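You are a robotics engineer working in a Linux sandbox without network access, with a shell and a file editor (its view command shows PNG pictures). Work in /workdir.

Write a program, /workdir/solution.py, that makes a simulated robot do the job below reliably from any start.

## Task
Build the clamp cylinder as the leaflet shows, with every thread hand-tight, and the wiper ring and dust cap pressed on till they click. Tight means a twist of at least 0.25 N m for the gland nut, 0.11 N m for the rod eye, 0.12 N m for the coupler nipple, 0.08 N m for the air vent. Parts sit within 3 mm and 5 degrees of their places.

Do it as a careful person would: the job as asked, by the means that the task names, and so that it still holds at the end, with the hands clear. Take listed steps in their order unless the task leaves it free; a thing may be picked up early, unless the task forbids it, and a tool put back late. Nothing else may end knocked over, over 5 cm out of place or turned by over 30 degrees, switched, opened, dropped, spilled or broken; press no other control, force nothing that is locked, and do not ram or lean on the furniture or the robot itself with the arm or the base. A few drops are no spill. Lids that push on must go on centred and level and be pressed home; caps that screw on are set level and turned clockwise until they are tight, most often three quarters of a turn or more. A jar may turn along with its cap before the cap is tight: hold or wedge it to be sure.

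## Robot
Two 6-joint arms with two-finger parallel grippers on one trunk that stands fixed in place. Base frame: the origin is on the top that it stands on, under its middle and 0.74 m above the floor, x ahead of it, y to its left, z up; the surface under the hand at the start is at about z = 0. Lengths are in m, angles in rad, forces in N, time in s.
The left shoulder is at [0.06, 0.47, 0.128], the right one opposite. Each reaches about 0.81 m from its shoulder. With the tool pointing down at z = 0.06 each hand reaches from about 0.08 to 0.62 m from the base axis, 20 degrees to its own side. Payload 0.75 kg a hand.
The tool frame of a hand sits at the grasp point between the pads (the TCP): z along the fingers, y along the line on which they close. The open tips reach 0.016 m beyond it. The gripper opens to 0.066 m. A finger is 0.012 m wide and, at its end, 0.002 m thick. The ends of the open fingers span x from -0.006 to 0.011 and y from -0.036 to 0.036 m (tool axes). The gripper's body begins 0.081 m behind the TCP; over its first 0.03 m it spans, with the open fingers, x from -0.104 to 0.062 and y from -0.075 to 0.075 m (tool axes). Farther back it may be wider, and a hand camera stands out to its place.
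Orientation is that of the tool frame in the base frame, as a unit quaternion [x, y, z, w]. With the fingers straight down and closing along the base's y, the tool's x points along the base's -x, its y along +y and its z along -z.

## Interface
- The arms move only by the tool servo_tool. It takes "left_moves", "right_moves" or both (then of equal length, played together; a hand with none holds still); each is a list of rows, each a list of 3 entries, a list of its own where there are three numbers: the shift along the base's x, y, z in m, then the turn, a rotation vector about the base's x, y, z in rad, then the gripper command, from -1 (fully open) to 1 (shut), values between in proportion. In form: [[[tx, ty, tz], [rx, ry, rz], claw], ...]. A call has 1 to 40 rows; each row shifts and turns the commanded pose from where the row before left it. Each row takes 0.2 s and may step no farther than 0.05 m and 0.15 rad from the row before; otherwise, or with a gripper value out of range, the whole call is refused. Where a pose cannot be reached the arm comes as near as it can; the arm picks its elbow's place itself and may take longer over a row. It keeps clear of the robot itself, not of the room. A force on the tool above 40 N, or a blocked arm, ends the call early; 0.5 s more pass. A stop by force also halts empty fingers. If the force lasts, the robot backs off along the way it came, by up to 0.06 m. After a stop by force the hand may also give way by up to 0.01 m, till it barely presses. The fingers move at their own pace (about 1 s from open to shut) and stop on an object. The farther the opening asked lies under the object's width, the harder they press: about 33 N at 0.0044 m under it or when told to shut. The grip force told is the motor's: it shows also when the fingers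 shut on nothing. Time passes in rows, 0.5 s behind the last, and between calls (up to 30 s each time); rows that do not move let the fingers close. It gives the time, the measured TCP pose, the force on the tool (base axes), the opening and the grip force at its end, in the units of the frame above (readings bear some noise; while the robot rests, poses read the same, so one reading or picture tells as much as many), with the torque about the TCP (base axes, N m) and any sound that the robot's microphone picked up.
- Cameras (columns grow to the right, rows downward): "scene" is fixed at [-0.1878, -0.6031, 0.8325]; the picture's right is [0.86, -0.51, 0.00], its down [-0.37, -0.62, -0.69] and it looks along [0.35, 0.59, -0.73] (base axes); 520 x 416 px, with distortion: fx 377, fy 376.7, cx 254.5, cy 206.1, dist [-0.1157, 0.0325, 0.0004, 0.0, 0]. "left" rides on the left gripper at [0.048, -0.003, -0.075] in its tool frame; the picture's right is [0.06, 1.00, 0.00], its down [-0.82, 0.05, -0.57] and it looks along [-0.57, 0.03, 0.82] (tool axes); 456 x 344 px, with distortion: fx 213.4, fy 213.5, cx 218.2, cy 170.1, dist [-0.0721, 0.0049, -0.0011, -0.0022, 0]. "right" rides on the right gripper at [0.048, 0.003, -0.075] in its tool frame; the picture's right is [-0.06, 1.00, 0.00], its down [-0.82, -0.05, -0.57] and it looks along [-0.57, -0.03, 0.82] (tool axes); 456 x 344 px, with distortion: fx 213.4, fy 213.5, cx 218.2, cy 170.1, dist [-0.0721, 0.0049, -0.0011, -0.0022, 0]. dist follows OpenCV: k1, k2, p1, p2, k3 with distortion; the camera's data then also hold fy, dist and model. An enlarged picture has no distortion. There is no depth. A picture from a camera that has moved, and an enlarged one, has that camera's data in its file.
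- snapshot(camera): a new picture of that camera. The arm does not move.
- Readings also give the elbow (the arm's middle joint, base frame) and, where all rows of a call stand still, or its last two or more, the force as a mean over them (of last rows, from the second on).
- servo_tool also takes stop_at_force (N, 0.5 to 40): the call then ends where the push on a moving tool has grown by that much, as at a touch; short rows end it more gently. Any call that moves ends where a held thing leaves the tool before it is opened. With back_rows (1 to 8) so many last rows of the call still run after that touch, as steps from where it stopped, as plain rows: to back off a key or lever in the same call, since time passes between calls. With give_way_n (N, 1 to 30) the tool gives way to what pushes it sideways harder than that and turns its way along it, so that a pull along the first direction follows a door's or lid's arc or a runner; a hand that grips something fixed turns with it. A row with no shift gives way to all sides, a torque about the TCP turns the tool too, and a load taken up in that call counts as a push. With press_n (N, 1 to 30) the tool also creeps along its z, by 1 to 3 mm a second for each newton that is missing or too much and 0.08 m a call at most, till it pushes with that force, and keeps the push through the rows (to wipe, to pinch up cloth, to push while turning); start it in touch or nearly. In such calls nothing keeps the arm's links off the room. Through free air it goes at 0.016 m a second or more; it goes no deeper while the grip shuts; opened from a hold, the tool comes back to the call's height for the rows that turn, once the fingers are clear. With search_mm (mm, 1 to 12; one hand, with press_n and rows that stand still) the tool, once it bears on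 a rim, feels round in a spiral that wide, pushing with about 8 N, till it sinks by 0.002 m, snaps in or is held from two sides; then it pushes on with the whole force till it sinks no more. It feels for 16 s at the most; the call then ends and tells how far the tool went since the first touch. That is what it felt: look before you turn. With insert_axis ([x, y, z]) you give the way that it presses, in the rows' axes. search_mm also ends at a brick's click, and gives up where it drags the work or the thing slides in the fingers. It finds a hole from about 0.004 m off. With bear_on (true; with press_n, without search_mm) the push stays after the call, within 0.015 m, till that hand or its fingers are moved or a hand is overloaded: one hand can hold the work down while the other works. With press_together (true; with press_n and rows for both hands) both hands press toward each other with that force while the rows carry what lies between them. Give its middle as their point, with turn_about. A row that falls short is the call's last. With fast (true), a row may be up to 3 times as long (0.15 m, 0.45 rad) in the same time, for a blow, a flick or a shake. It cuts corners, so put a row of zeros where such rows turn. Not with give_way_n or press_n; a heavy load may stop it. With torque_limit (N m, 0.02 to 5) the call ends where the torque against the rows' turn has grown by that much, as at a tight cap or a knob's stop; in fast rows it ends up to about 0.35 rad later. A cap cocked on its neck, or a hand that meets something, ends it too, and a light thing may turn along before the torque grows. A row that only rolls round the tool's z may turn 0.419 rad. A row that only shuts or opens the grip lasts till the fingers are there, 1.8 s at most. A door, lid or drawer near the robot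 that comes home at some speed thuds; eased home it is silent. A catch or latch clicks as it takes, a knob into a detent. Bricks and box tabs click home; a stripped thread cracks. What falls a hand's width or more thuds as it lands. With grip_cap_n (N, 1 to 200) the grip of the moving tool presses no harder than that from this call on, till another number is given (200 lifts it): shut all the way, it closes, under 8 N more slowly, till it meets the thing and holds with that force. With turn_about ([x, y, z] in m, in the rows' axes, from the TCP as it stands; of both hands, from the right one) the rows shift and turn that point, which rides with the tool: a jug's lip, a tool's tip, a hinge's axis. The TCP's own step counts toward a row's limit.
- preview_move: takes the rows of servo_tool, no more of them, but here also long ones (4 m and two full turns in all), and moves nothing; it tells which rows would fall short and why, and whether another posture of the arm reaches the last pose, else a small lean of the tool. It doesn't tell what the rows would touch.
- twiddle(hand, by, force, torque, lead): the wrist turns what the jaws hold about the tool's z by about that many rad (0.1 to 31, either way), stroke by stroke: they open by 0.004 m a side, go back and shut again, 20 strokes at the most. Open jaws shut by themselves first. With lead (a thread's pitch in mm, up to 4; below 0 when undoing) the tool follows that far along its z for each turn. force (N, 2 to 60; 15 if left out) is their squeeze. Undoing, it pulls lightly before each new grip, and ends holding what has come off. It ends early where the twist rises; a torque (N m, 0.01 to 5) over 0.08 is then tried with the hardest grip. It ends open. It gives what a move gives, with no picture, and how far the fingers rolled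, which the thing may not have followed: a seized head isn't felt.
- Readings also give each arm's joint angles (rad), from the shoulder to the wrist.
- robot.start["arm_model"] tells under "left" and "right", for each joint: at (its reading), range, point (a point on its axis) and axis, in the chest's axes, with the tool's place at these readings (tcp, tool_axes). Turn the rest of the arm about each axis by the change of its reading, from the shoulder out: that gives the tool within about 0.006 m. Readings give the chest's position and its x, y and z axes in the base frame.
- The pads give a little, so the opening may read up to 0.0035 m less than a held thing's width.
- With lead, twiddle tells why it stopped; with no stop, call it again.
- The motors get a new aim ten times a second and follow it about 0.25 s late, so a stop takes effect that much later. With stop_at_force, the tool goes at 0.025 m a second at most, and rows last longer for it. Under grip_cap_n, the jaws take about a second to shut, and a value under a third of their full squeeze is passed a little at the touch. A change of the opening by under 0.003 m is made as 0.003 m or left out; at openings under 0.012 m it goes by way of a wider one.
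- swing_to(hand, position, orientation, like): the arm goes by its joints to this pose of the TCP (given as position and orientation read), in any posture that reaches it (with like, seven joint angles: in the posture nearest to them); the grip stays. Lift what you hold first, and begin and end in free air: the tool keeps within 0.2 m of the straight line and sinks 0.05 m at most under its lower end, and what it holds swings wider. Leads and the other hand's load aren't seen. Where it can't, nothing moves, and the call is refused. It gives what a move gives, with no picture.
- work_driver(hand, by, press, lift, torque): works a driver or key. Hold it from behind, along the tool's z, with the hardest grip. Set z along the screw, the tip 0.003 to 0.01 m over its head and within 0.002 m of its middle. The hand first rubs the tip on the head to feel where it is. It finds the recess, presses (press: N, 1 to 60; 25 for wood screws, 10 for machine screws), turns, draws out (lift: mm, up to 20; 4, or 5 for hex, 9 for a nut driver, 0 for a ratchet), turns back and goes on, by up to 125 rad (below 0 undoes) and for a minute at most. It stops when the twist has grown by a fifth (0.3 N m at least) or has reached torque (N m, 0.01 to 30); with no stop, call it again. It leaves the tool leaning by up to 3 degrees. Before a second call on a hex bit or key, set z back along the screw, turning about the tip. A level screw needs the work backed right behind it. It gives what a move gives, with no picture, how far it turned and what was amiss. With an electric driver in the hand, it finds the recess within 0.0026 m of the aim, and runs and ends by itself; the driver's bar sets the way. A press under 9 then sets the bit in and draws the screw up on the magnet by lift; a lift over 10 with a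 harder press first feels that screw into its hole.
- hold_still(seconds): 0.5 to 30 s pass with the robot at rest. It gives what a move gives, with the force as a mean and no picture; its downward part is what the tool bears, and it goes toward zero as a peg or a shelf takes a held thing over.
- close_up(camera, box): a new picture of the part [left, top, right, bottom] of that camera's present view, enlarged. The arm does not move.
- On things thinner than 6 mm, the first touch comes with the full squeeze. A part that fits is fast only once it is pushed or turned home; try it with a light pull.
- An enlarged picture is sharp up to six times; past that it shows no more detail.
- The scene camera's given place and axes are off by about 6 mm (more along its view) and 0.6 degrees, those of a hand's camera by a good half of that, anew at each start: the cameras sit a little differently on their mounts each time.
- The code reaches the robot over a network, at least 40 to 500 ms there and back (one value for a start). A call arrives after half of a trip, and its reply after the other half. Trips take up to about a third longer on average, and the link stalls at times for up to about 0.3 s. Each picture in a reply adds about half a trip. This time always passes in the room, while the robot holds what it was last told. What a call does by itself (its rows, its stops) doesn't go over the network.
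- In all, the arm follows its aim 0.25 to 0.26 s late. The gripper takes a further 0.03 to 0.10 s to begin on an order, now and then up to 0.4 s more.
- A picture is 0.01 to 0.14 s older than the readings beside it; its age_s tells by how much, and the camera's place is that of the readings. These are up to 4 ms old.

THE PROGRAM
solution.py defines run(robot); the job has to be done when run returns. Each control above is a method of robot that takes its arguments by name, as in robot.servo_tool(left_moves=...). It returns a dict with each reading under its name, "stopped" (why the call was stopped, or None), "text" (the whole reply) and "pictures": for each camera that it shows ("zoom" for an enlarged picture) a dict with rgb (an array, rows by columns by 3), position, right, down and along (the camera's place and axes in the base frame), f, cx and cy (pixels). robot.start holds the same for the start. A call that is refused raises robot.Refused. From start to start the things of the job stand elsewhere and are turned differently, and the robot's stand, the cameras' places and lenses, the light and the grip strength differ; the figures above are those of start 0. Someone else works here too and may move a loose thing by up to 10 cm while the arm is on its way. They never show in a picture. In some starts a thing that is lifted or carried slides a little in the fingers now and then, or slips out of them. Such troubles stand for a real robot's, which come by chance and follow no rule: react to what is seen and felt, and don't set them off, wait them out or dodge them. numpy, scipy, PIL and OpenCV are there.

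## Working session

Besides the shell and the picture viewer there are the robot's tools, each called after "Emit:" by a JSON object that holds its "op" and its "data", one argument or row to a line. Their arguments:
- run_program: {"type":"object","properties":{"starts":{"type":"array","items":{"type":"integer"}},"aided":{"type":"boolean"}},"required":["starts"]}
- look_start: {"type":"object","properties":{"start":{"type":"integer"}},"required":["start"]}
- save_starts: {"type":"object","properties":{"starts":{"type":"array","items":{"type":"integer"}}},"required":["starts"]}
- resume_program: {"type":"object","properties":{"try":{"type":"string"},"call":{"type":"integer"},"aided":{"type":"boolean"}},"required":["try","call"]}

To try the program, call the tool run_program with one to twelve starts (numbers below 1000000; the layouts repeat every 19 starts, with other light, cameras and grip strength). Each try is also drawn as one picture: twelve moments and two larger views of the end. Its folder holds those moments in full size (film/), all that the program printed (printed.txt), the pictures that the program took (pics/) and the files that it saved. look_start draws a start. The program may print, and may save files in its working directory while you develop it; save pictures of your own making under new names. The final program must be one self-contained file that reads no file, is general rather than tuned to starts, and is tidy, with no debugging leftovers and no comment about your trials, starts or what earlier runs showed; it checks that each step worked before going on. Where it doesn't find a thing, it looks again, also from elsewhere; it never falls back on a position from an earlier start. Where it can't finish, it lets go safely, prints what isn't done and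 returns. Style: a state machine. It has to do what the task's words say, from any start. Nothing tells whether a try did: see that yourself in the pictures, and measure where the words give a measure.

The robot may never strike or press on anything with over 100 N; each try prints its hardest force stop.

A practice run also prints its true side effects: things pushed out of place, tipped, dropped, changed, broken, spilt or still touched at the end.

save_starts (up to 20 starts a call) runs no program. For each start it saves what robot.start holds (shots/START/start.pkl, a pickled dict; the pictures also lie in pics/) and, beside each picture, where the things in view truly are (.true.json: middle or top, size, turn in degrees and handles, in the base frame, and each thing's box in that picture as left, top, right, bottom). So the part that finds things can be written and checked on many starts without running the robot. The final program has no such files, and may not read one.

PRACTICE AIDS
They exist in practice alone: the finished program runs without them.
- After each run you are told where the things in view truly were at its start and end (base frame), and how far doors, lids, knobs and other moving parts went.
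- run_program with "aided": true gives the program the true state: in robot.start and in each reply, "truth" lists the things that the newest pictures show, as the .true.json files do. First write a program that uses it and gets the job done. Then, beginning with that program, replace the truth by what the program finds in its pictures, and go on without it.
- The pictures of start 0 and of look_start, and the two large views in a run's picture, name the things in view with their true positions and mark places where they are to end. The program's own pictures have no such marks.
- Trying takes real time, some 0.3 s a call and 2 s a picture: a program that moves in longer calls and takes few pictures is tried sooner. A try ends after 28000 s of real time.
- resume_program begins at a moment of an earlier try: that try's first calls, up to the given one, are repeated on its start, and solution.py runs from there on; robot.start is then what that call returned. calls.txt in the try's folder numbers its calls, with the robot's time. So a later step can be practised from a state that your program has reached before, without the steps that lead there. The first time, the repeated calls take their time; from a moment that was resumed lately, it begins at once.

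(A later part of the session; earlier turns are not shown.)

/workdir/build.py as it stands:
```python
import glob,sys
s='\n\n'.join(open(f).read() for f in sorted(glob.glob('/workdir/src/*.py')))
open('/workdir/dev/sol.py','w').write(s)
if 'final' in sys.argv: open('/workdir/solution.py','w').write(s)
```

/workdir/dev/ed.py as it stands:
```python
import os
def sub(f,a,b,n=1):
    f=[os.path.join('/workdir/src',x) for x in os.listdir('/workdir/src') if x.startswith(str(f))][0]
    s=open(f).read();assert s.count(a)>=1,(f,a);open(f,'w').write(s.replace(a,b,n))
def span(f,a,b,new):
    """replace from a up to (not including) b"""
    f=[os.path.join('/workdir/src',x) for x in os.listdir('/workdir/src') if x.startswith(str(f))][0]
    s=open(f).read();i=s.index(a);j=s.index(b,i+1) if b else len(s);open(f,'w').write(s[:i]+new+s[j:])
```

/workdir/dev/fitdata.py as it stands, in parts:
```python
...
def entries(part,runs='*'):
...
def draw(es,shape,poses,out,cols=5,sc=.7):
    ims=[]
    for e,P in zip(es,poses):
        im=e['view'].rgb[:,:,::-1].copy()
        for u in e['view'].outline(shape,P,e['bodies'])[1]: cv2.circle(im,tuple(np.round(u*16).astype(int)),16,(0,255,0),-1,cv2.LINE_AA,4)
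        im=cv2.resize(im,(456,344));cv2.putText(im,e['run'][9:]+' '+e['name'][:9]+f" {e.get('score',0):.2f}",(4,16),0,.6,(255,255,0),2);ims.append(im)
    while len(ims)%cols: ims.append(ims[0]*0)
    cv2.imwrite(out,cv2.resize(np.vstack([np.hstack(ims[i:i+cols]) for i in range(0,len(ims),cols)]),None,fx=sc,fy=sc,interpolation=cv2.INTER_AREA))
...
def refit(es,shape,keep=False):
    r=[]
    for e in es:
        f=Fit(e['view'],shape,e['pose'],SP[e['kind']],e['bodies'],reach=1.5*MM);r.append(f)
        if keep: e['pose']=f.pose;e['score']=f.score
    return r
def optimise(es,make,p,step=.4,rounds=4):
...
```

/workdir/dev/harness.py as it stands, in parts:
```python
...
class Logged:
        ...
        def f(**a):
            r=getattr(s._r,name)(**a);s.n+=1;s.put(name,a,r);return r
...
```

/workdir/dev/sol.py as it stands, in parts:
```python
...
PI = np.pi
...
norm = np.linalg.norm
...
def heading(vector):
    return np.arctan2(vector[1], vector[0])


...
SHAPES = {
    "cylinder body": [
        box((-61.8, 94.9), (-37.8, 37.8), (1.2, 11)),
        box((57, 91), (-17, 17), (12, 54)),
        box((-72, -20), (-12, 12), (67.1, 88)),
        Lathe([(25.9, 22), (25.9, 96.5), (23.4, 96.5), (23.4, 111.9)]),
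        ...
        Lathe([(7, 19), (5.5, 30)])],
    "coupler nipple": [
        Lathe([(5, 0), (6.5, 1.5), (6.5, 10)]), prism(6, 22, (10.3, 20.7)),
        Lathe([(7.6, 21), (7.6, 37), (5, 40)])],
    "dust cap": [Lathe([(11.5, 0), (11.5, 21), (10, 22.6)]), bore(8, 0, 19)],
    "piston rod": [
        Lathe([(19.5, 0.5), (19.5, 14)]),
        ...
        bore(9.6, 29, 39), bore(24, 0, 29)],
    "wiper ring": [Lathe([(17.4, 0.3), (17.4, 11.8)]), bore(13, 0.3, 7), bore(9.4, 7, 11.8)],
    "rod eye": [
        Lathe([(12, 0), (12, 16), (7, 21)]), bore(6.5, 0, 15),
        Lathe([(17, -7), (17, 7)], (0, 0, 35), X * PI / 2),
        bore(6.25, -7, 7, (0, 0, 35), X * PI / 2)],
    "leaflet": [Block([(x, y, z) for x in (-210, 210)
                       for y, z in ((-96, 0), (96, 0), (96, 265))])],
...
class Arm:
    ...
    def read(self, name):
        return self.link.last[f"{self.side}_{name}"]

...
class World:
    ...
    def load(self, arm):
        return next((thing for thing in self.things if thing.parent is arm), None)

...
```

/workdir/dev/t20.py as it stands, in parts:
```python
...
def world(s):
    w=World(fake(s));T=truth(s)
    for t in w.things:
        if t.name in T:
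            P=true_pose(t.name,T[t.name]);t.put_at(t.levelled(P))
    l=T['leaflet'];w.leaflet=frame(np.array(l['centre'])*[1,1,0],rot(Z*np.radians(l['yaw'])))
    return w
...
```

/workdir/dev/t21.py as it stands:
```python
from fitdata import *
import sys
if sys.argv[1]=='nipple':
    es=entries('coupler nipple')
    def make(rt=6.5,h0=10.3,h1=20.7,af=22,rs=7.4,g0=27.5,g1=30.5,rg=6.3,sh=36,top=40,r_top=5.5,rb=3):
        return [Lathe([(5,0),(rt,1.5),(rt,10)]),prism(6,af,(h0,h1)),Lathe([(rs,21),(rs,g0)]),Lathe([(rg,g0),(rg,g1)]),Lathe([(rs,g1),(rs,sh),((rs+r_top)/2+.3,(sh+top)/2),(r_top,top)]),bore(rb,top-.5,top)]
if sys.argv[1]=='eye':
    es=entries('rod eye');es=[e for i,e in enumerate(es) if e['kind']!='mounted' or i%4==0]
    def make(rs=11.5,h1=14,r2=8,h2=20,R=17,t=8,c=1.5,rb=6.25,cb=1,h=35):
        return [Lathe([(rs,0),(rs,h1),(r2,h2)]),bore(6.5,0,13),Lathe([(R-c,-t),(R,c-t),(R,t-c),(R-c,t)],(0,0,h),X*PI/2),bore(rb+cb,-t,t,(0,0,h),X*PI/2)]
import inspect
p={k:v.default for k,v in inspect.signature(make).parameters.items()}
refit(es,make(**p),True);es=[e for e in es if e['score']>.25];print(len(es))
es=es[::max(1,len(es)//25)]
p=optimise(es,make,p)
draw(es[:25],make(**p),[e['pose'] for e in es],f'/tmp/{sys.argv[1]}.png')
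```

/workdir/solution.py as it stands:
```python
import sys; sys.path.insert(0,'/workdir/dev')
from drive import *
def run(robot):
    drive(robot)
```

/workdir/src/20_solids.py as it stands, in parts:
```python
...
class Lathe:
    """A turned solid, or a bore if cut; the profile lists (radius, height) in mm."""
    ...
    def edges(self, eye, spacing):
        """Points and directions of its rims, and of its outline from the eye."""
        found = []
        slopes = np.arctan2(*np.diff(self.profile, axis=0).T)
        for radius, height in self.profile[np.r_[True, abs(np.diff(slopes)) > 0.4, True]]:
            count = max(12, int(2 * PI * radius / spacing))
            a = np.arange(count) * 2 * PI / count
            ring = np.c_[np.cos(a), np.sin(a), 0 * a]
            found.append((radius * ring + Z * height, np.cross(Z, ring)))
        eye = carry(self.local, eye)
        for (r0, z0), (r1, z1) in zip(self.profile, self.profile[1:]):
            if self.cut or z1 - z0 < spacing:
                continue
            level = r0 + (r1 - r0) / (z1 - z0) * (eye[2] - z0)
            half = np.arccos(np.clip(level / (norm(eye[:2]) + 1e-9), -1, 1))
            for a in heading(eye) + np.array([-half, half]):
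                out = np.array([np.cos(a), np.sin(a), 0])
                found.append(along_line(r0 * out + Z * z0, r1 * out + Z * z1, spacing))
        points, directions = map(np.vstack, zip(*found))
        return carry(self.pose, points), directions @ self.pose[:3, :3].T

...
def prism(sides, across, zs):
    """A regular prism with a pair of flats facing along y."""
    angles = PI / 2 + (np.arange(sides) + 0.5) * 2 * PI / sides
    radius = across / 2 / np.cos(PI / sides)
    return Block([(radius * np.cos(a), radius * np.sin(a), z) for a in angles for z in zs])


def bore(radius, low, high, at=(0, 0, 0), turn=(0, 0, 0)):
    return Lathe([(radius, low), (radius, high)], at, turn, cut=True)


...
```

```bash
cd /workdir/dev; pkill -f t21.py; python3 - <<'E'
from ed import *
span(30,'    "coupler nipple": [','    "dust cap"','''    "coupler nipple": [
        Lathe([(5, 0), (6.5, 1.5), (6.5, 10)]), prism(6, 22, (10.5, 20.7)),
        Lathe([(7.4, 21), (7.4, 28.3)]), Lathe([(6.3, 28.3), (6.3, 31.3)]),
        Lathe([(7.4, 31.3), (7.4, 36.8), (6.8, 38.4), (5.5, 40)]), bore(3, 39.5, 40)],
''')
span(30,'    "rod eye": [','    "leaflet"','''    "rod eye": [
        Lathe([(12, 0), (12, 14.4), (8, 20)]), bore(6.5, 0, 13),
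        Lathe([(15.4, -8), (16.9, -6.5), (16.9, 6.5), (15.4, 8)], (0, 0, 35), X * PI / 2),
        bore(7.6, -8, 8, (0, 0, 35), X * PI / 2)],
''')
E
cd ..; python3 build.py; cd dev; cat > t22.py <<'E'
from fitdata import *
import sys
ims=[]
for part in sys.argv[1:]:
    es=entries(part);refit(es,SHAPES[part],True)
    print(part,{k:(round(np.mean([e['score'] for e in es if e['kind']==k]),2),round(np.min([e['score'] for e in es if e['kind']==k]),2)) for k in('table','held','mounted')},[round(float(e['pose'][2,3])*1e3,1) for e in es if e['kind']=='mounted'][-30:])
    g=[[e for e in es if e['kind']==k] for k in('table','held','mounted')]
    pick=[x for l,n in zip(g,(1,2,2)) for x in l[::max(1,len(l)//n)][:n]]
    draw(pick,SHAPES[part],[e['pose'] for e in pick],'/tmp/x.png');ims.append(cv2.imread('/tmp/x.png'))
cv2.imwrite('/tmp/a.png',np.vstack(ims))
E
python3 t22.py "coupler nipple" "air vent" "piston rod" "wiper ring" "return spring" "stop tube"; python3 t22.py "rod eye" 2>&1 | tail -1 & wait; python3 t22.py "coupler nipple" "air vent" "piston rod" "wiper ring" "return spring" "stop tube" >/dev/null
```

```text
coupler nipple {'table': (np.float64(0.57), np.float64(-0.0)), 'held': (np.float64(0.56), np.float64(0.01)), 'mounted': (np.float64(0.65), np.float64(0.59))} [46.9, 46.1, 45.2, 44.8, 42.6, 48.1, 46.6, 45.3, 44.1, 43.0, 48.1, 47.5, 47.2, 46.7, 46.1, 45.6, 45.1, 44.8, 44.3, 43.7, 43.4, 43.2]
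air vent {'table': (np.float64(0.58), np.float64(0.13)), 'held': (np.float64(0.66), np.float64(0.49)), 'mounted': (np.float64(0.73), np.float64(0.67))} [81.1, 80.8, 80.7, 80.4, 80.1, 80.3, 79.8, 79.7, 81.7, 81.7, 80.9, 80.7, 80.4, 79.9, 79.6, 79.4, 78.8, 78.6, 78.0, 77.6, 83.0, 81.9, 81.1, 80.1, 79.8, 82.7, 81.9, 81.1, 80.3, 79.4]
piston rod {'table': (np.float64(0.27), np.float64(-0.0)), 'held': (np.float64(0.63), np.float64(0.51)), 'mounted': (np.float64(0.52), np.float64(0.48))} [24.6, 23.3, 24.3, 24.1]
wiper ring {'table': (np.float64(0.26), np.float64(-0.12)), 'held': (np.float64(0.63), np.float64(0.58)), 'mounted': (np.float64(0.65), np.float64(0.6))} [130.6, 130.5]
return spring {'table': (np.float64(0.73), np.float64(0.62)), 'held': (np.float64(0.65), np.float64(0.6)), 'mounted': (np.float64(0.38), np.float64(0.29))} [45.9, 44.9, 49.8, 44.2, 54.9, 43.1]
stop tube {'table': (np.float64(0.34), np.float64(0.0)), 'held': (np.float64(0.81), np.float64(0.71)), 'mounted': (np.float64(0.61), np.float64(0.57))} [43.9, 43.8, 43.8, 43.7]
rod eye {'table': (np.float64(0.69), np.float64(0.57)), 'held': (np.float64(0.65), np.float64(0.44)), 'mounted': (np.float64(0.65), np.float64(0.39))} [170.4, 170.0, 175.3, 174.5, 173.7, 173.4, 172.3, 171.6, 170.7, 170.5, 170.8, 170.7, 170.5, 170.3, 170.5, 170.4, 170.7, 170.5, 170.5, 170.5, 170.6, 171.0, 170.3, 170.3, 170.5, 170.5, 170.4, 170.5, 170.6, 170.6]
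```

View /tmp/a.png

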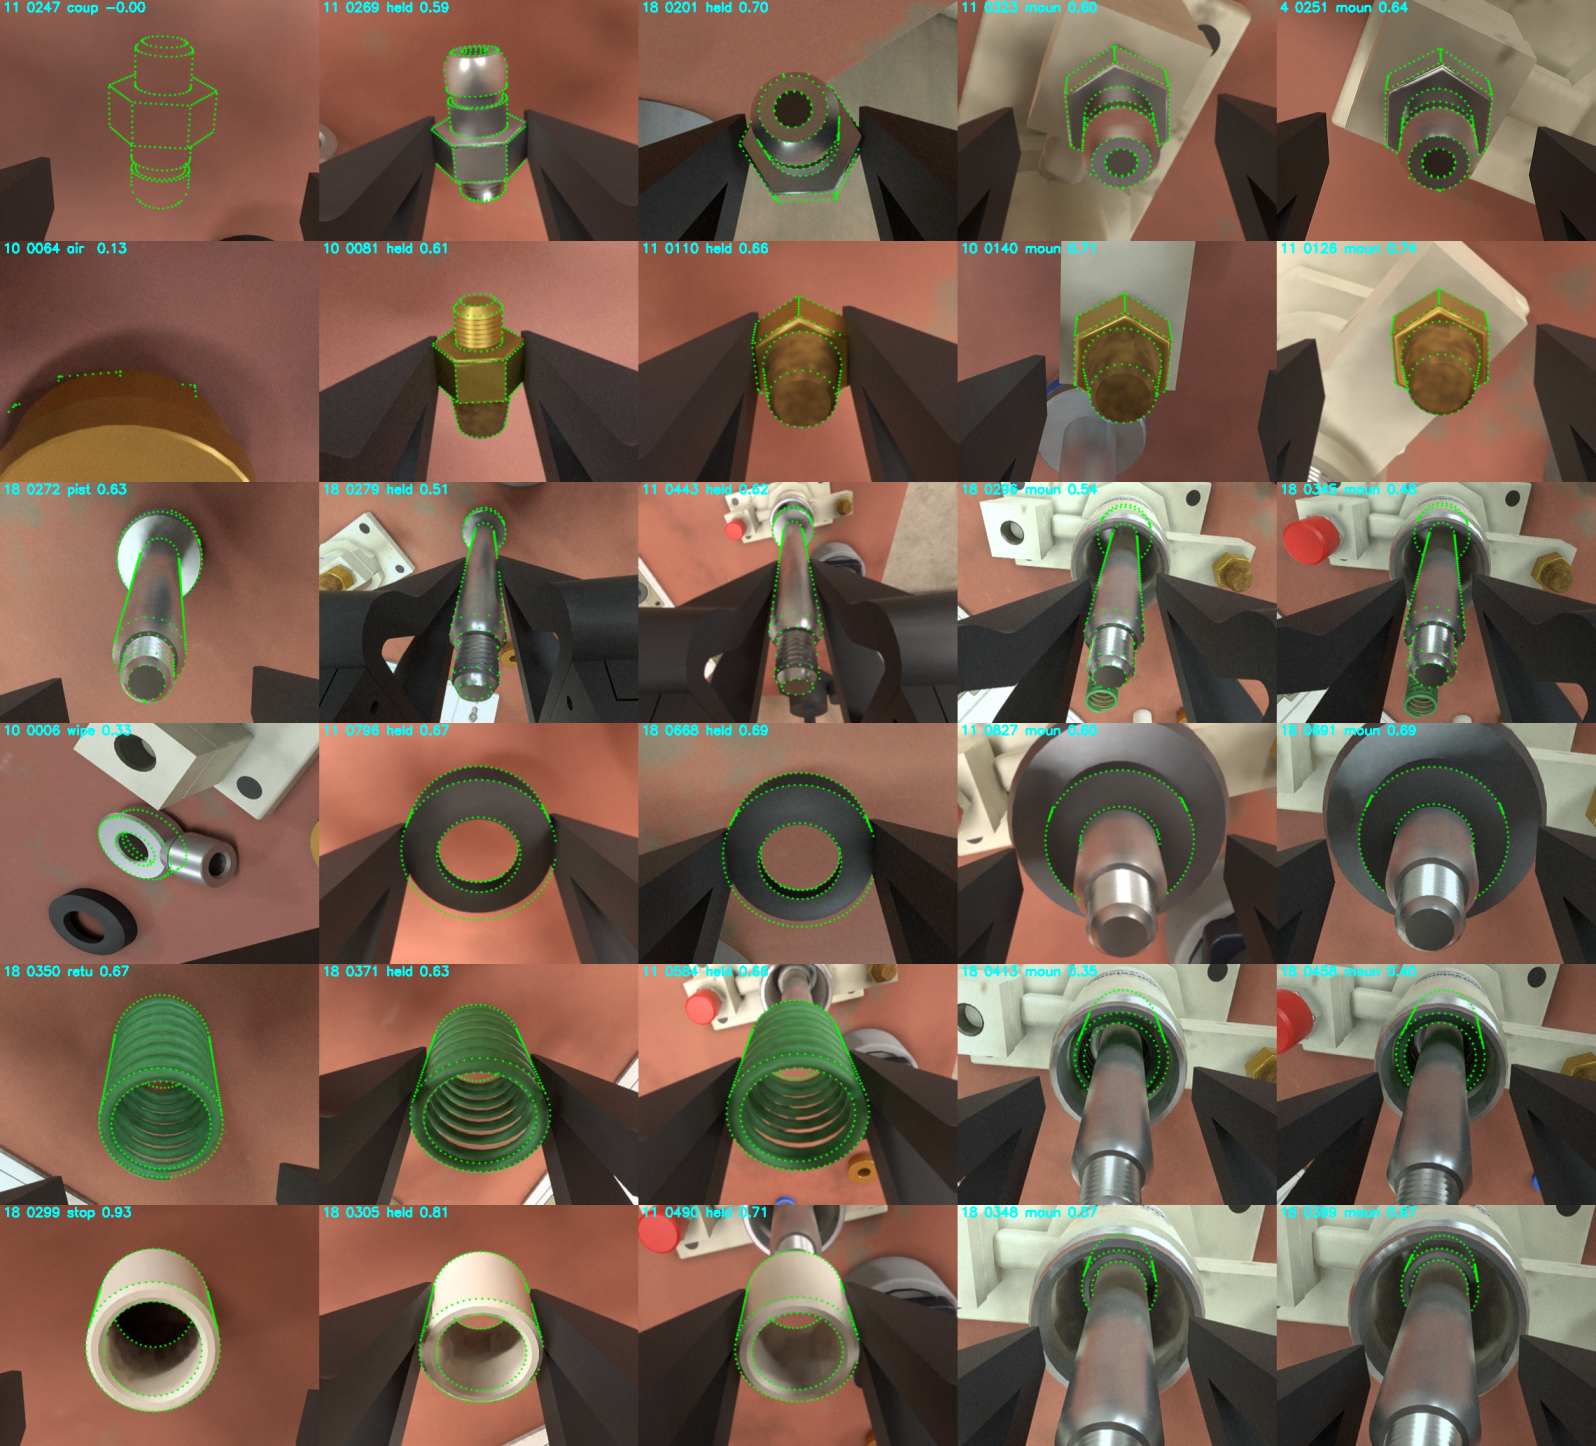

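```bash
cd /workdir/dev; python3 - <<'E'
s=open('t21.py').read()
s=s.replace("import inspect","""if sys.argv[1]=='wiper':
    es=[e for e in entries('wiper ring') if e['kind']!='table' or e['view'].f>900]
    def make(R=17.4,h1=9.5,r2=11.5,top=11.8,rb=9.4,hb=9,r3=13):
        return [Lathe([(R,.3),(R,h1),(r2,top)]),bore(r3,.3,hb),bore(rb,hb,top)]
if sys.argv[1]=='rod':
    es=[e for e in entries('piston rod') if e['kind']!='table' or int(e['name'][:4])>150]
    def make(hp=14,r=9,h1=142,c=1,rt=6,h2=156.5,r3=4,top=159):
        return [Lathe([(19.5,.5),(19.5,hp)]),Lathe([(r,hp),(r,h1),(r-c,h1+c)]),Lathe([(rt,h1+c),(rt,h2),(r3,top)])]
import inspect""")
s=s.replace("es=[e for e in es if e['score']>.25]","es=[e for e in es if e['score']>.4]").replace("optimise(es,make,p)","optimise(es,make,p,.6,3)")
open('t21.py','w').write(s)
E
(timeout 500 python3 t21.py rod > /tmp/n.txt 2>&1 &) ; timeout 500 python3 t21.py wiper; while pgrep -f t21.py >/dev/null; do sleep 3; done; cat /tmp/n.txt; python3 -c "
import cv2,numpy as np
cv2.imwrite('/tmp/a.png',np.vstack([cv2.imread('/tmp/wiper.png')[:480],cv2.imread('/tmp/rod.png')[:480]]))"
```

```text
15
start 0.612
0.787 {'R': 17.4, 'h1': 10.1, 'r2': 9.7, 'top': 11.8, 'rb': 9.4, 'hb': 8.4, 'r3': 14.8}
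0.811 {'R': 17.76, 'h1': 10.1, 'r2': 9.7, 'top': 11.8, 'rb': 9.4, 'hb': 8.04, 'r3': 14.8}
0.818 {'R': 17.76, 'h1': 10.1, 'r2': 9.7, 'top': 11.8, 'rb': 9.62, 'hb': 8.04, 'r3': 14.8}
20
start 0.602
0.614 {'hp': 14, 'r': 9, 'h1': 142.6, 'c': 1, 'rt': 6, 'h2': 157.1, 'r3': 4, 'top': 159}
0.616 {'hp': 14.36, 'r': 9, 'h1': 142.6, 'c': 1, 'rt': 6, 'h2': 157.1, 'r3': 4, 'top': 159}
0.615 {'hp': 14.36, 'r': 9, 'h1': 142.6, 'c': 1, 'rt': 6, 'h2': 157.1, 'r3': 4, 'top': 159}
```

View /tmp/a.png

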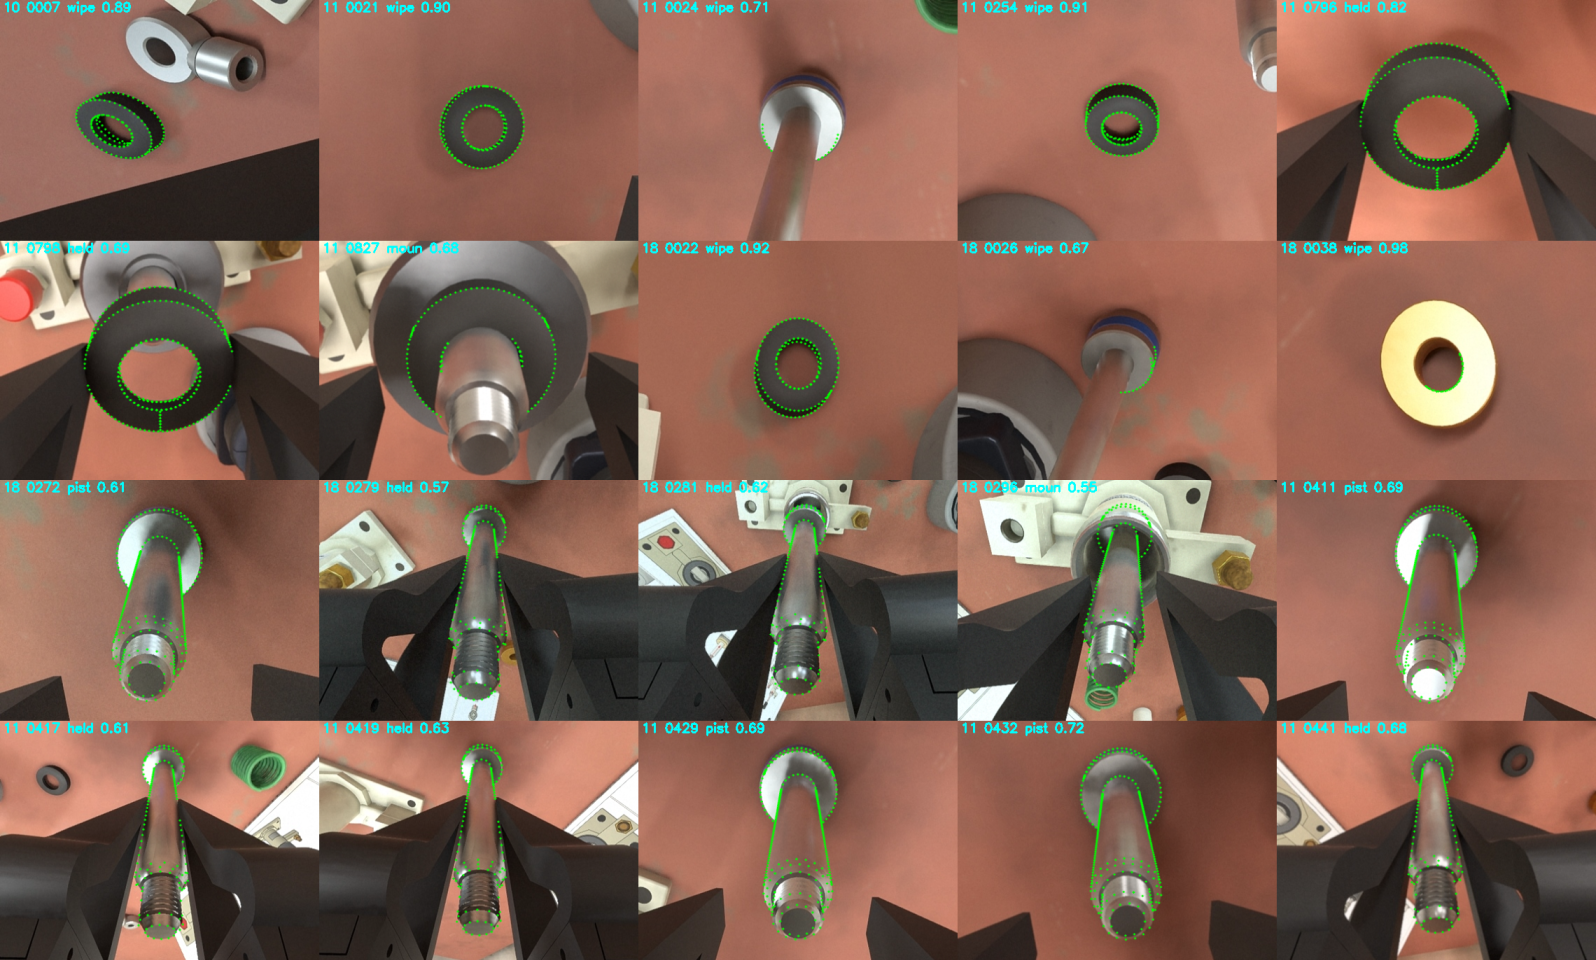

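```bash
cd /workdir/dev; python3 - <<'E'
from ed import *
sub(20,"""            half = np.arccos(np.clip(level / (norm(eye[:2]) + 1e-9), -1, 1))
            for a in heading(eye) + np.array([-half, half]):
""","""            if abs(level) >= norm(eye[:2]):
                continue
            for a in heading(eye) + np.arccos(level / norm(eye[:2])) * np.array([-1, 1]):
""")
span(30,'    "wiper ring": [','    "rod eye"','''    "wiper ring": [
        Lathe([(17.6, 0.3), (17.6, 10.1), (9.7, 11.8)]), bore(14, 0.3, 8), bore(9.55, 8, 11.8)],
''')
E
cd ..; python3 build.py; cd dev; cat > t23.py <<'E'
from fitdata import *
es=[e for e in entries('piston rod') if e['kind']!='table' or int(e['name'][:4])>150]
def make(hp=14,r=9,h1=142,c=1,rt=6,h2=156.5,r3=4,top=159,R=19.5):
    return [Lathe([(R,.5),(R,hp)]),Lathe([(r,hp),(r,h1),(r-c,h1+c)]),Lathe([(rt,h1+c),(rt,h2),(r3,top)])]
refit(es,SHAPES['piston rod'],True);es=[e for e in es if e['score']>.4]
for p in [dict(hp=hp,h1=h1,h2=157,c=1) for hp in(14,17,19.5) for h1 in(142.6,144.3,146)]:
    print(p,np.mean([f.score for f in refit(es,make(**p))]).round(3))
E
python3 t23.py
```

```text
{'hp': 14, 'h1': 142.6, 'h2': 157, 'c': 1} 0.612
{'hp': 14, 'h1': 144.3, 'h2': 157, 'c': 1} 0.6
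{'hp': 14, 'h1': 146, 'h2': 157, 'c': 1} 0.59
{'hp': 17, 'h1': 142.6, 'h2': 157, 'c': 1} 0.617
{'hp': 17, 'h1': 144.3, 'h2': 157, 'c': 1} 0.603
{'hp': 17, 'h1': 146, 'h2': 157, 'c': 1} 0.594
{'hp': 19.5, 'h1': 142.6, 'h2': 157, 'c': 1} 0.616
{'hp': 19.5, 'h1': 144.3, 'h2': 157, 'c': 1} 0.601
{'hp': 19.5, 'h1': 146, 'h2': 157, 'c': 1} 0.593
```

```bash
cd /workdir; grep -n "" runs/042_start4/dbg.txt | sed -n '/== insert gland nut/,$p' | sed -n '48,100p' | cut -c1-250
```

```text
912:   594 t920 servo l 2 {'grip_cap_n': 200} [ 51.2 195.5 125. ] F -0 0 0 Tz -0.04 roll 2.95 gap 56.8 28   
913:== fasten gland nut call 594 t920 [ 50.  189.4 104.2] tilt 0.4
914:== screw gland nut call 594 t920 [ 50.  189.4 104.2] tilt 0.4
915:   595 t931 servo l 40 {'torque_limit': 0.20500000000000002} [ 50.8 195.4 124.6] F -2 -2 0 Tz 0.1 roll -2.571 gap 56.8 28   
916:   596 t932 servo l 2 {'torque_limit': 0.20500000000000002} [ 50.9 195.5 124.5] F -2 -1 0 Tz 0.14 roll -2.847 gap 56.8 28   
917:== let_go gland nut call 596 t932 [ 50.  189.5 103.7] tilt 0.4
918:   597 t933 servo l 2  [ 51.8 196.8 124.6] F 1 -2 -0 Tz 0.0 roll -2.848 gap 66.0 0   
919:   598 t935 servo l 6  [ 51.6 195.8 148.8] F -0 -1 -2 Tz 0.03 roll -2.848 gap 66.0 0   
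920:== check gland nut call 598 t935 [ 50.  189.5 103.7] tilt 0.4
921:   599 t939 servo l 15  [ 52.1 194.6 150.9] F -0 -1 -1 Tz -0.07 roll 2.89 gap 66.0 0   
922:   zoom 600 cylinder body q0.83 e0.72 n105 [ 52.4 178.1  56.8] [ 0.2  0.   0.2 -2.6 -4.6  1.9]
923:   601 MOUNTED gland nut True e [0.72, 0.79] n [105, 292] [ -0.2  -0.4 103.2] axis [  -0.4   -6.5 1000. ] change [ 0.1  0.2 -0.4  4.5 -6.6 -0.8]
924:== regrip gland nut call 601 t939 [ 50.4 189.5 103.2] tilt 0.4
925:   602 t940 servo l 2  [ 53.5 194.9 141. ] F 1 -0 1 Tz -0.1 roll 2.923 gap 66.0 0   
926:   603 t941 servo l 2  [ 52.5 194.7 130.5] F 0 -2 3 Tz 0.07 roll 2.916 gap 66.0 0   
927:   604 t942 servo l 1  [ 51.5 196.1 125.7] F 1 -0 2 Tz 0.0 roll 2.916 gap 66.0 0   
928:     settled True [ 0.8 -1.   5.1 -5.3 -0.1  5.5] -> [-0.3  0.5  0.3  1.2 -0.8  1. ] in 1
929:   605 t944 servo l 2 {'grip_cap_n': 200} [ 51.4 195.7 125.2] F 1 0 1 Tz -0.05 roll 2.918 gap 57.5 28   
930:== fasten gland nut call 605 t944 [ 50.2 189.5 103.2] tilt 0.4
931:== screw gland nut call 605 t944 [ 50.2 189.5 103.2] tilt 0.4
932:   606 t955 servo l 40 {'torque_limit': 0.20500000000000002} [ 50.7 195.8 124.5] F 1 -1 -0 Tz 0.1 roll -2.571 gap 57.5 27   
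933:   607 t956 servo l 2 {'torque_limit': 0.20500000000000002} [ 50.9 195.9 124.4] F 0 -1 -1 Tz 0.11 roll -2.848 gap 57.5 28   
934:== let_go gland nut call 607 t956 [ 50.  189.7 102.4] tilt 0.4
935:   608 t956 servo l 2  [ 50.2 197.5 124.5] F 0 2 -1 Tz 0.01 roll -2.85 gap 66.0 0   
936:   609 t958 servo l 6  [ 50.1 197.3 149. ] F -1 0 -3 Tz 0.03 roll -2.85 gap 66.0 0   
937:== check gland nut call 609 t958 [ 50.  189.7 102.4] tilt 0.4
938:   610 t962 servo l 15  [ 48.6 195.1 154. ] F -0 -2 0 Tz -0.09 roll 2.901 gap 66.0 0   
939:   zoom 611 cylinder body q0.82 e0.70 n113 [ 51.8 178.7  56.6] [-0.5  0.6  0.  -1.3 -3.  -9.6]
940:   612 MOUNTED gland nut True e [0.7, 0.79] n [113, 300] [  0.3  -0.2 101.6] axis [   0.    -5.7 1000. ] change [ 0.8  0.5 -0.8 -0.4 -0.1 -0.7]
941:== regrip gland nut call 612 t962 [ 50.1 189.7 101.6] tilt 0.3
942:   613 t964 servo l 3  [ 51.2 194.6 139.8] F -0 -0 2 Tz 0.02 roll 2.901 gap 66.0 0   
943:   614 t965 servo l 2  [ 51.1 195.4 129.1] F -1 0 2 Tz 0.06 roll 2.901 gap 66.0 0   
944:   615 t966 servo l 1  [ 51.4 196.2 123. ] F 0 -0 2 Tz 0.12 roll 2.897 gap 66.0 0   
945:     settled True [-0.2 -0.5  5.3 -0.1  1.2  6.1] -> [ 0.   0.4 -0.8 -4.8  1.   2.5] in 1
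946:   616 t967 servo l 2 {'grip_cap_n': 200} [ 51.3 196.2 122.8] F 2 -1 0 Tz -0.04 roll 2.892 gap 57.6 28   
947:== fasten gland nut call 616 t967 [ 50.  189.7 101.6] tilt 0.3
948:== screw gland nut call 616 t967 [ 50.  189.7 101.6] tilt 0.3
949:   617 t978 servo l 40 {'torque_limit': 0.20500000000000002} [ 50.8 195.9 122.4] F 0 -0 -0 Tz 0.12 roll -2.635 gap 57.6 28   
950:   618 t978 servo l 1 {'torque_limit': 0.20500000000000002} [ 50.9 196.  122.4] F -0 -2 -2 Tz 0.15 roll -2.773 gap 57.6 28   
951:== let_go gland nut call 618 t978 [ 50.  189.6 101.1] tilt 0.4
952:   619 t979 servo l 2  [ 51.2 196.9 122.4] F -1 0 -1 Tz 0.03 roll -2.782 gap 66.0 0   
953:   620 t981 servo l 6  [ 51.4 197.  146. ] F -1 -0 -3 Tz 0.05 roll -2.779 gap 66.0 0   
954:== check gland nut call 620 t981 [ 50.  189.6 101.1] tilt 0.4
955:   621 t985 servo l 15  [ 50.8 194.2 149.8] F 0 -2 0 Tz -0.08 roll 2.875 gap 66.0 0   
956:   zoom 622 cylinder body q0.82 e0.69 n112 [ 52.2 178.3  56.7] [ 0.4 -0.5  0.1 -1.8 -5.   8.8]
957:   623 MOUNTED gland nut True e [0.69, 0.79] n [112, 289] [ -0.1  -0.4 100.3] axis [   0.7   -5.  1000. ] change [-0.5 -0.1 -0.8  8.3 -4.6 -0.4]
958:== regrip gland nut call 623 t985 [ 50.2 189.6 100.3] tilt 0.3
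959:   624 t986 servo l 2  [ 52.5 194.9 138.5] F 0 -0 3 Tz -0.07 roll 2.904 gap 66.0 0   
960:   625 t987 servo l 2  [ 52.7 196.1 128. ] F -1 0 1 Tz 0.07 roll 2.904 gap 66.0 0   
961:   626 t988 servo l 1  [ 51.3 195.2 122.1] F 0 1 1 Tz 0.09 roll 2.901 gap 66.0 0   
962:     settled True [ 1.2  0.3  5.5 -0.  -0.4  9.9] -> [-0.3 -0.6 -0.5  7.2 -0.7  1.8] in 1
963:   627 t989 servo l 2 {'grip_cap_n': 200} [ 51.2 195.3 121.6] F 0 -2 1 Tz -0.01 roll 2.897 gap 57.1 28   
964:== fasten gland nut call 627 t989 [ 50.1 189.6 100.3] tilt 0.3
```

```bash
cd /workdir; grep -n "" runs/042_start18/dbg.txt | sed -n '/== insert rod eye/,$p' | sed -n '105,175p' | grep -v "settled\|zoom" | cut -c1-210
```

```text
1161:   791 MOUNTED rod eye True e [0.75, 0.48, 0.44, 0.44, 0.49, 0.46, 0.33, 0.3, 0.33, 0.34, 0.28, 0.14, 0.12, 0.13] n [358, 174] [  0.8  -0.2 172.8] axis [ -5.3 -12.7 999.9] change [  0.2  -1.5   1.2 -27.  -
1162:== regrip rod eye call 791 t1332 [227.9 -66.1 172.8] tilt 0.8
1163:   792 t1334 servo r 2  [229.3 -77.3 231.8] F -3 -7 -5 Tz -0.06 roll -0.293 gap 29.7 0   
1164:   793 t1335 servo r 2  [228.3 -76.  224.9] F 3 4 3 Tz 0.08 roll -0.29 gap 29.7 0   
1165:   794 t1336 servo r 1  [227.6 -77.2 214.2] F 3 8 3 Tz -0.05 roll -0.29 gap 29.7 0   
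1166:   795 t1337 servo r 1  [227.  -78.1 214.1] F -1 -1 -2 Tz 0.07 roll -0.288 gap 29.7 0   
1167:   796 t1338 servo r 1  [227.3 -77.6 215.9] F 0 -1 -3 Tz 0.09 roll -0.288 gap 29.7 0   
1168:   797 t1339 servo r 1  [228.2 -76.3 218.9] F -1 -2 -4 Tz 0.01 roll -0.288 gap 29.7 0   
1169:   798 t1340 servo r 1  [228.1 -76.  218.9] F 3 6 2 Tz 0.04 roll -0.288 gap 29.7 0   
1170:   799 t1340 servo r 1  [228.4 -76.9 216.9] F 4 8 3 Tz 0.06 roll -0.288 gap 29.7 0   
1172:   800 t1341 servo r 2 {'grip_cap_n': 200} [227.9 -77.2 216.2] F 2 4 -0 Tz -0.05 roll -0.288 gap 15.7 33   
1173:== fasten rod eye call 800 t1341 [228.  -66.1 172.8] tilt 0.8
1174:== screw rod eye call 800 t1341 [228.  -66.1 172.8] tilt 0.8
1175:   801 t1347 servo r 23 {'torque_limit': 0.135, 'press_n': 12.0} [227.9 -78.8 214. ] F 1 0 15 Tz 0.11 roll 2.843 gap 16.0 33   
1176:   802 t1349 servo r 8 {'stop_at_force': 1} [227.9 -78.8 214. ] F -1 -3 0 Tz -0.06 roll 2.845 gap 15.7 32 stopped in row 3 (right hand): the force on the tool changed by as much as was asked; the commanded
1177:== let_go rod eye call 802 t1349 [228.4 -64.1 171.2] tilt 1.8
1178:   803 t1350 servo r 2  [227.3 -79.5 214.1] F -1 -4 -1 Tz -0.04 roll 2.845 gap 29.7 0   
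1179:   804 t1352 servo r 6  [227.4 -80.  238.9] F -3 -7 -4 Tz 0.04 roll 2.845 gap 29.7 0   
1180:== check rod eye call 804 t1352 [228.4 -64.1 171.2] tilt 1.8
1181:   805 t1354 servo r 8  [227.8 -77.9 239. ] F -0 0 0 Tz -0.07 roll -0.286 gap 29.7 0   
1183:   807 MOUNTED rod eye True e [0.75, 0.46, 0.46, 0.46, 0.47, 0.46, 0.35, 0.33, 0.35, 0.35, 0.24, 0.18, 0.14, 0.19, 0.14] n [351, 167] [  0.4   0.1 171.3] axis [  -4.5   -2.1 1000. ] change [ -0.1  -1.7   0
1184:== regrip rod eye call 807 t1354 [227.8 -65.8 171.3] tilt 0.3
1185:   808 t1357 servo r 2  [227.3 -78.7 229.5] F -4 -6 -3 Tz -0.08 roll -0.311 gap 29.7 0   
1186:   809 t1358 servo r 2  [228.2 -76.4 222.9] F 1 2 3 Tz -0.01 roll -0.311 gap 29.7 0   
1187:   810 t1358 servo r 1  [227.8 -77.2 216.8] F 1 2 2 Tz 0.06 roll -0.309 gap 29.7 0   
1189:   811 t1360 servo r 2 {'grip_cap_n': 200} [227.9 -76.8 215.6] F 2 1 2 Tz 0.15 roll -0.305 gap 15.7 33   
1190:== fasten rod eye call 811 t1360 [227.8 -65.8 171.3] tilt 0.3
1191:== screw rod eye call 811 t1360 [227.8 -65.8 171.3] tilt 0.3
1192:   812 t1365 servo r 23 {'torque_limit': 0.135, 'press_n': 12.0} [227.9 -79.1 213.8] F -2 -6 12 Tz 0.1 roll 2.843 gap 16.0 34   
1193:   813 t1366 servo r 8 {'stop_at_force': 1} [227.6 -79.3 214.1] F -3 -6 -0 Tz 0.06 roll 2.845 gap 16.0 33 stopped in row 4 (right hand): the force on the tool changed by as much as was asked; the commanded
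1194:== let_go rod eye call 813 t1366 [227.8 -64.8 170.1] tilt 1.9
1195:   814 t1367 servo r 2  [227.8 -80.5 213.6] F -3 -7 -4 Tz 0.09 roll 2.855 gap 30.0 0   
1196:   815 t1369 servo r 6  [229.  -78.1 237.8] F -2 -8 -4 Tz 0.05 roll 2.859 gap 30.0 0   
1197:== check rod eye call 815 t1369 [227.8 -64.8 170.1] tilt 1.9
1198:   816 t1371 servo r 8  [230.1 -75.6 237.7] F 3 6 3 Tz 0.0 roll -0.283 gap 30.0 0   
1200:   818 MOUNTED rod eye True e [0.75, 0.48, 0.48, 0.48, 0.49, 0.44, 0.34, 0.33, 0.34, 0.33, 0.27, 0.16, 0.13, 0.16] n [349, 172] [  0.5   0.1 170.1] axis [  -4.1   -0.4 1000. ] change [  0.6  -1.    0.  -29
1201:== regrip rod eye call 818 t1371 [228.  -65.9 170.1] tilt 0.2
1202:   819 t1374 servo r 2  [227.4 -79.3 231.1] F -1 0 2 Tz -0.07 roll -0.309 gap 30.0 0   
1203:   820 t1375 servo r 2  [227.7 -77.4 220.3] F 1 1 3 Tz 0.07 roll -0.309 gap 30.0 0   
1204:   821 t1376 servo r 1  [226.7 -76.5 215.4] F 0 2 2 Tz 0.05 roll -0.297 gap 30.0 0   
1205:   822 t1377 servo r 1  [226.9 -76.7 212.6] F 0 2 2 Tz -0.03 roll -0.297 gap 30.0 0   
1206:   823 t1378 servo r 1  [228.  -77.3 212.6] F -0 -0 -1 Tz -0.04 roll -0.298 gap 30.0 0   
1207:   824 t1379 servo r 1  [228.  -76.9 212.6] F 1 3 -0 Tz -0.09 roll -0.3 gap 30.0 0   
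1208:   825 t1379 servo r 1  [228.5 -77.8 212.7] F -1 -1 -3 Tz -0.08 roll -0.302 gap 30.0 0   
1209:   826 t1380 servo r 1  [228.7 -77.7 214.1] F -0 -0 -3 Tz -0.05 roll -0.302 gap 30.0 0   
1211:   827 t1381 servo r 2 {'grip_cap_n': 200} [228.9 -77.7 214.2] F 0 1 -0 Tz -0.03 roll -0.302 gap 15.7 32   
1212:== fasten rod eye call 827 t1381 [228.9 -66.  170.1] tilt 0.2
1213:== screw rod eye call 827 t1381 [228.9 -66.  170.1] tilt 0.2
1214:   828 t1384 servo r 23 {'torque_limit': 0.135, 'press_n': 12.0} [228.3 -78.3 213.5] F -2 -3 1 Tz -0.12 roll 0.354 gap 15.7 33 stopped in row 6 (right hand): the torque grew by the amount asked; the comman
1215:   829 t1385 servo r 1 {'press_n': 12.0} [228.7 -77.9 213.5] F 1 2 6 Tz 0.1 roll 0.361 gap 15.7 33   
1216:   830 t1386 servo r 1 {'press_n': 12.0} [228.5 -78.1 213.4] F 1 2 12 Tz 0.15 roll 0.377 gap 15.7 33   
1217:   831 t1387 servo r 1 {'press_n': 12.0} [228.4 -78.2 213.3] F 0 1 12 Tz 0.33 roll 0.394 gap 15.7 32   
1218:   832 t1388 servo r 1 {'press_n': 12.0} [228.4 -78.2 213.3] F -2 -2 9 Tz 0.28 roll 0.415 gap 15.7 33   
1219:   833 t1389 servo r 1 {'press_n': 12.0} [228.4 -78.2 213.2] F 0 -0 13 Tz 0.3 roll 0.431 gap 15.7 33   
1220:   834 t1390 servo r 1 {'press_n': 12.0} [228.4 -78.3 213.2] F -0 -1 16 Tz 0.27 roll 0.457 gap 15.7 33   
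1221:   835 t1390 servo r 1 {'press_n': 12.0} [228.4 -78.3 213.2] F 0 -1 16 Tz 0.32 roll 0.473 gap 15.7 33   
1222:   836 t1391 servo r 1 {'press_n': 12.0} [228.3 -78.3 213.2] F -2 -6 11 Tz 0.36 roll 0.492 gap 15.7 33   
1223:   837 t1393 servo r 8 {'stop_at_force': 1} [228.  -79.  213.3] F -2 -5 -0 Tz 0.09 roll 0.499 gap 15.7 33 stopped in row 4 (right hand): the force on the tool changed by as much as was asked; the commanded
1224:== align rod eye call 837 t1393 [229. -65. 170.] tilt 3.3
1225:   838 t1396 servo r 12  [228.  -78.3 213. ] F 1 0 0 Tz 0.17 roll 1.6 gap 16.0 33   
1226:== let_go rod eye call 838 t1396 [228.1 -64.6 169.4] tilt 2.3
1227:   839 t1397 servo r 2  [227.4 -76.1 212.8] F 0 -0 -1 Tz 0.05 roll 1.604 gap 30.0 0   
1228:   840 t1399 servo r 6  [227.2 -77.8 236.5] F -4 -7 -4 Tz 0.05 roll 1.606 gap 30.0 0   
1229:== check rod eye call 840 t1399 [228.1 -64.6 169.4] tilt 2.3
```

```bash
cd /workdir; grep -n "" runs/042_start4/dbg.txt | sed -n '964,1000p' | cut -c1-270; cat runs/042_start4/printed.txt | tail
```

```text
964:== fasten gland nut call 627 t989 [ 50.1 189.6 100.3] tilt 0.3
965:== screw gland nut call 627 t989 [ 50.1 189.6 100.3] tilt 0.3
966:   628 t992 servo l 4 {'torque_limit': 0.20500000000000002} [ 51.6 195.2 121.5] F -0 -2 0 Tz 0.14 roll 2.393 gap 57.1 28   
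967:   629 t1000 servo l 40 {'torque_limit': 0.20500000000000002} [ 51.7 195.3 120.6] F 1 0 3 Tz -0.4 roll 0.089 gap 57.6 28 stopped in row 40 (left hand): the torque grew by the amount asked; the commanded pose is now the measured one  
968:   630 t1001 servo l 1  [ 51.7 195.3 120.6] F -1 -1 2 Tz 0.02 roll 0.091 gap 57.6 28   
969:   631 t1002 servo l 1  [ 51.7 195.3 120.5] F -0 -0 2 Tz 0.34 roll 0.089 gap 57.6 28   
970:   632 t1003 servo l 1  [ 51.7 195.2 120.5] F -2 -2 1 Tz 0.4 roll 0.07 gap 57.6 28   
971:   633 t1003 servo l 1  [ 51.7 194.9 120.5] F -2 -1 0 Tz 0.42 roll 0.047 gap 57.6 27   
972:   634 t1004 servo l 1  [ 51.7 195.3 120.5] F -1 2 -0 Tz 0.39 roll 0.031 gap 57.5 28   
973:   635 t1005 servo l 1  [ 51.8 195.8 120.5] F 0 1 -0 Tz 0.27 roll 0.0 gap 57.1 26   
974:   636 t1006 servo l 1  [ 51.8 195.8 120.5] F 1 2 -1 Tz 0.28 roll -0.023 gap 57.0 26   
975:   637 t1006 servo l 1  [ 51.9 195.8 120.5] F -1 1 1 Tz 0.26 roll -0.04 gap 57.0 26   
976:   638 t1007 servo l 1  [ 51.9 195.7 120.5] F -1 1 0 Tz 0.26 roll -0.063 gap 56.8 25   
977:   639 t1008 servo l 1  [ 51.8 195.4 120.5] F -2 -1 1 Tz 0.31 roll -0.075 gap 56.8 25   
978:   640 t1009 servo l 1  [ 51.8 195.4 120.5] F -1 -2 -0 Tz 0.5 roll -0.093 gap 56.8 25   
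979:   641 t1010 servo l 1  [ 51.8 195.4 120.5] F -2 -1 -1 Tz 0.53 roll -0.108 gap 56.8 25   
980:   642 t1017 servo l 40 {'torque_limit': 0.20500000000000002} [ 63.8 197.1 121.6] F 0 2 -0 Tz -0.07 roll -1.44 gap 0.0 20 stopped in row 23 (left hand): the held thing left the tool; the commanded pose is now the measured one  
981:!! TROUBLE screw stopped in row 23 (left hand): the held thing left the tool; the commanded pose is now the measured one
982:== recover gland nut call 642 t1017 [ 63.6 191.8 100.4] tilt 1.7
983:   643 t1018 servo l 2  [ 63.6 196.3 121.5] F -1 -1 1 Tz 0.01 roll -1.44 gap 16.0 0   
984:   644 t1020 servo l 6  [ 63.8 197.1 149. ] F -0 -1 -2 Tz -0.02 roll -1.44 gap 16.0 0   
985:== choose gland nut call 644 t1020 
986:   645 t1023 servo l 10  [157.7 298.2 309.2] F 0 -1 -2 Tz 0.09 roll -1.738 gap 16.0 0   
987:   zoom 647 gland nut q0.20 e0.09 n176 [-70.4 250.8  29. ] 
988:   zoom 647 wiper ring q0.15 e0.07 n108 [-71.6 233.1   6.1] [-14.8 -62.    0.    0.4   0.3   0. ]
989:   zoom 647 rod eye q0.19 e0.10 n159 [-66.7 243.8  10.7] 
990:   648 t1028 servo l 16  [157.5 301.6 309. ] F 1 -1 -2 Tz -0.1 roll 0.028 gap 16.0 0   
991:   650 t1032 servo l 14  [175.3  52.2 312.4] F -4 8 -6 Tz -0.01 roll 1.59 gap 16.0 0   
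992:   652 t1037 servo l 16  [307.4 466.9 306.4] F 4 -1 3 Tz 0.07 roll 0.042 gap 16.0 0   
993:   653 t1045 servo r 35  [167.4 -45.4 306. ] F -1 -7 -3 Tz -0.07 roll -2.583 gap 38.9 0   
994:   655 t1052 servo r 29  [165.7 -42.4 314. ] F -3 -8 -7 Tz 0.09 roll 0.476 gap 38.9 0   
995:   657 t1058 servo r 24  [168.5 -40.4 302.6] F 1 3 1 Tz -0.08 roll -2.124 gap 38.9 0   
996:   659 t1066 servo r 31  [ 311.7 -457.7  311.1] F 3 0 4 Tz 0.09 roll -0.042 gap 38.9 0   
997:   660 t1070 servo l 16  [175.3  51.6 311. ] F -3 8 -6 Tz -0.04 roll 1.583 gap 16.0 0   
998:   662 t1077 servo l 29  [311.  218.9 302.4] F 2 -5 3 Tz 0.05 roll -1.927 gap 16.0 0   
999:   zoom 664 cylinder body q0.67 e0.50 n403 [ 30.4 172.1  56.4] 
1000:   zoom 664 gland nut q0.21 e0.08 n198 [ 50.8 150.8  29. ] 
regrip: stopped in row 6 (left hand): the force on the tool passed its limit at 53 N (the readings are from after the stop); the commanded pose is now the measured one
screw: stopped in row 23 (left hand): the held thing left the tool; the commanded pose is now the measured one
choose: the gland nut is nowhere to be seen
choose: the gland nut is nowhere to be seen
choose: the gland nut is nowhere to be seen
Not done: gland nut, wiper ring, rod eye
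```

```bash
cd /workdir; ls runs/042_start4 | grep -v "^v_\|^ck_"; tail -5 runs/042_start4/calls.txt | cut -c1-200; cd dev; python3 - <<'E'
import pickle,glob,numpy as np,sol
for f in sorted(glob.glob('/workdir/runs/042_start4/ck_0[5-9]*')):
    n,job,nm=pickle.load(open(f,'rb'));P=job.world.base.pose
    print(n,nm,(P[:3,3]*1e3).round(1),np.degrees(sol.heading(P[:3,0])).round(1))
E
```

```text
calls.txt
dbg.txt
film
film.png
fits.pkl
log.pkl
pics
printed.txt
solution.py
818 1429.7 s close_up
819 1431.4 s servo_tool
820 1433.2 s servo_tool
821 1440.1 s servo_tool
822 1440.9 s servo_tool
506 insert [ 50.3 189.    0. ] -81.4
523 fasten [ 50.4 189.    0. ] -81.4
527 choose [ 50.5 189.1   0. ] -81.3
535 insert [ 50.4 189.1   0. ] -81.3
552 fasten [ 50.5 189.    0. ] -81.3
558 choose [ 50.3 189.1   0. ] -81.4
566 insert [ 50.3 189.1   0. ] -81.4
582 fasten [ 50.3 189.2   0. ] -81.3
594 fasten [ 50.6 189.2   0. ] -80.9
605 fasten [ 50.8 189.3   0. ] -80.7
616 fasten [ 50.2 190.    0. ] -81.3
627 fasten [ 50.6 189.6   0. ] -80.8
644 choose [ 50.6 189.6   0. ] -80.8
705 choose [ 26.1 182.6   0. ] -78.6
764 choose [ 27.  182.9   0. ] -78.7
820 choose [ 27.5 172.4   0. ] -77.8
```

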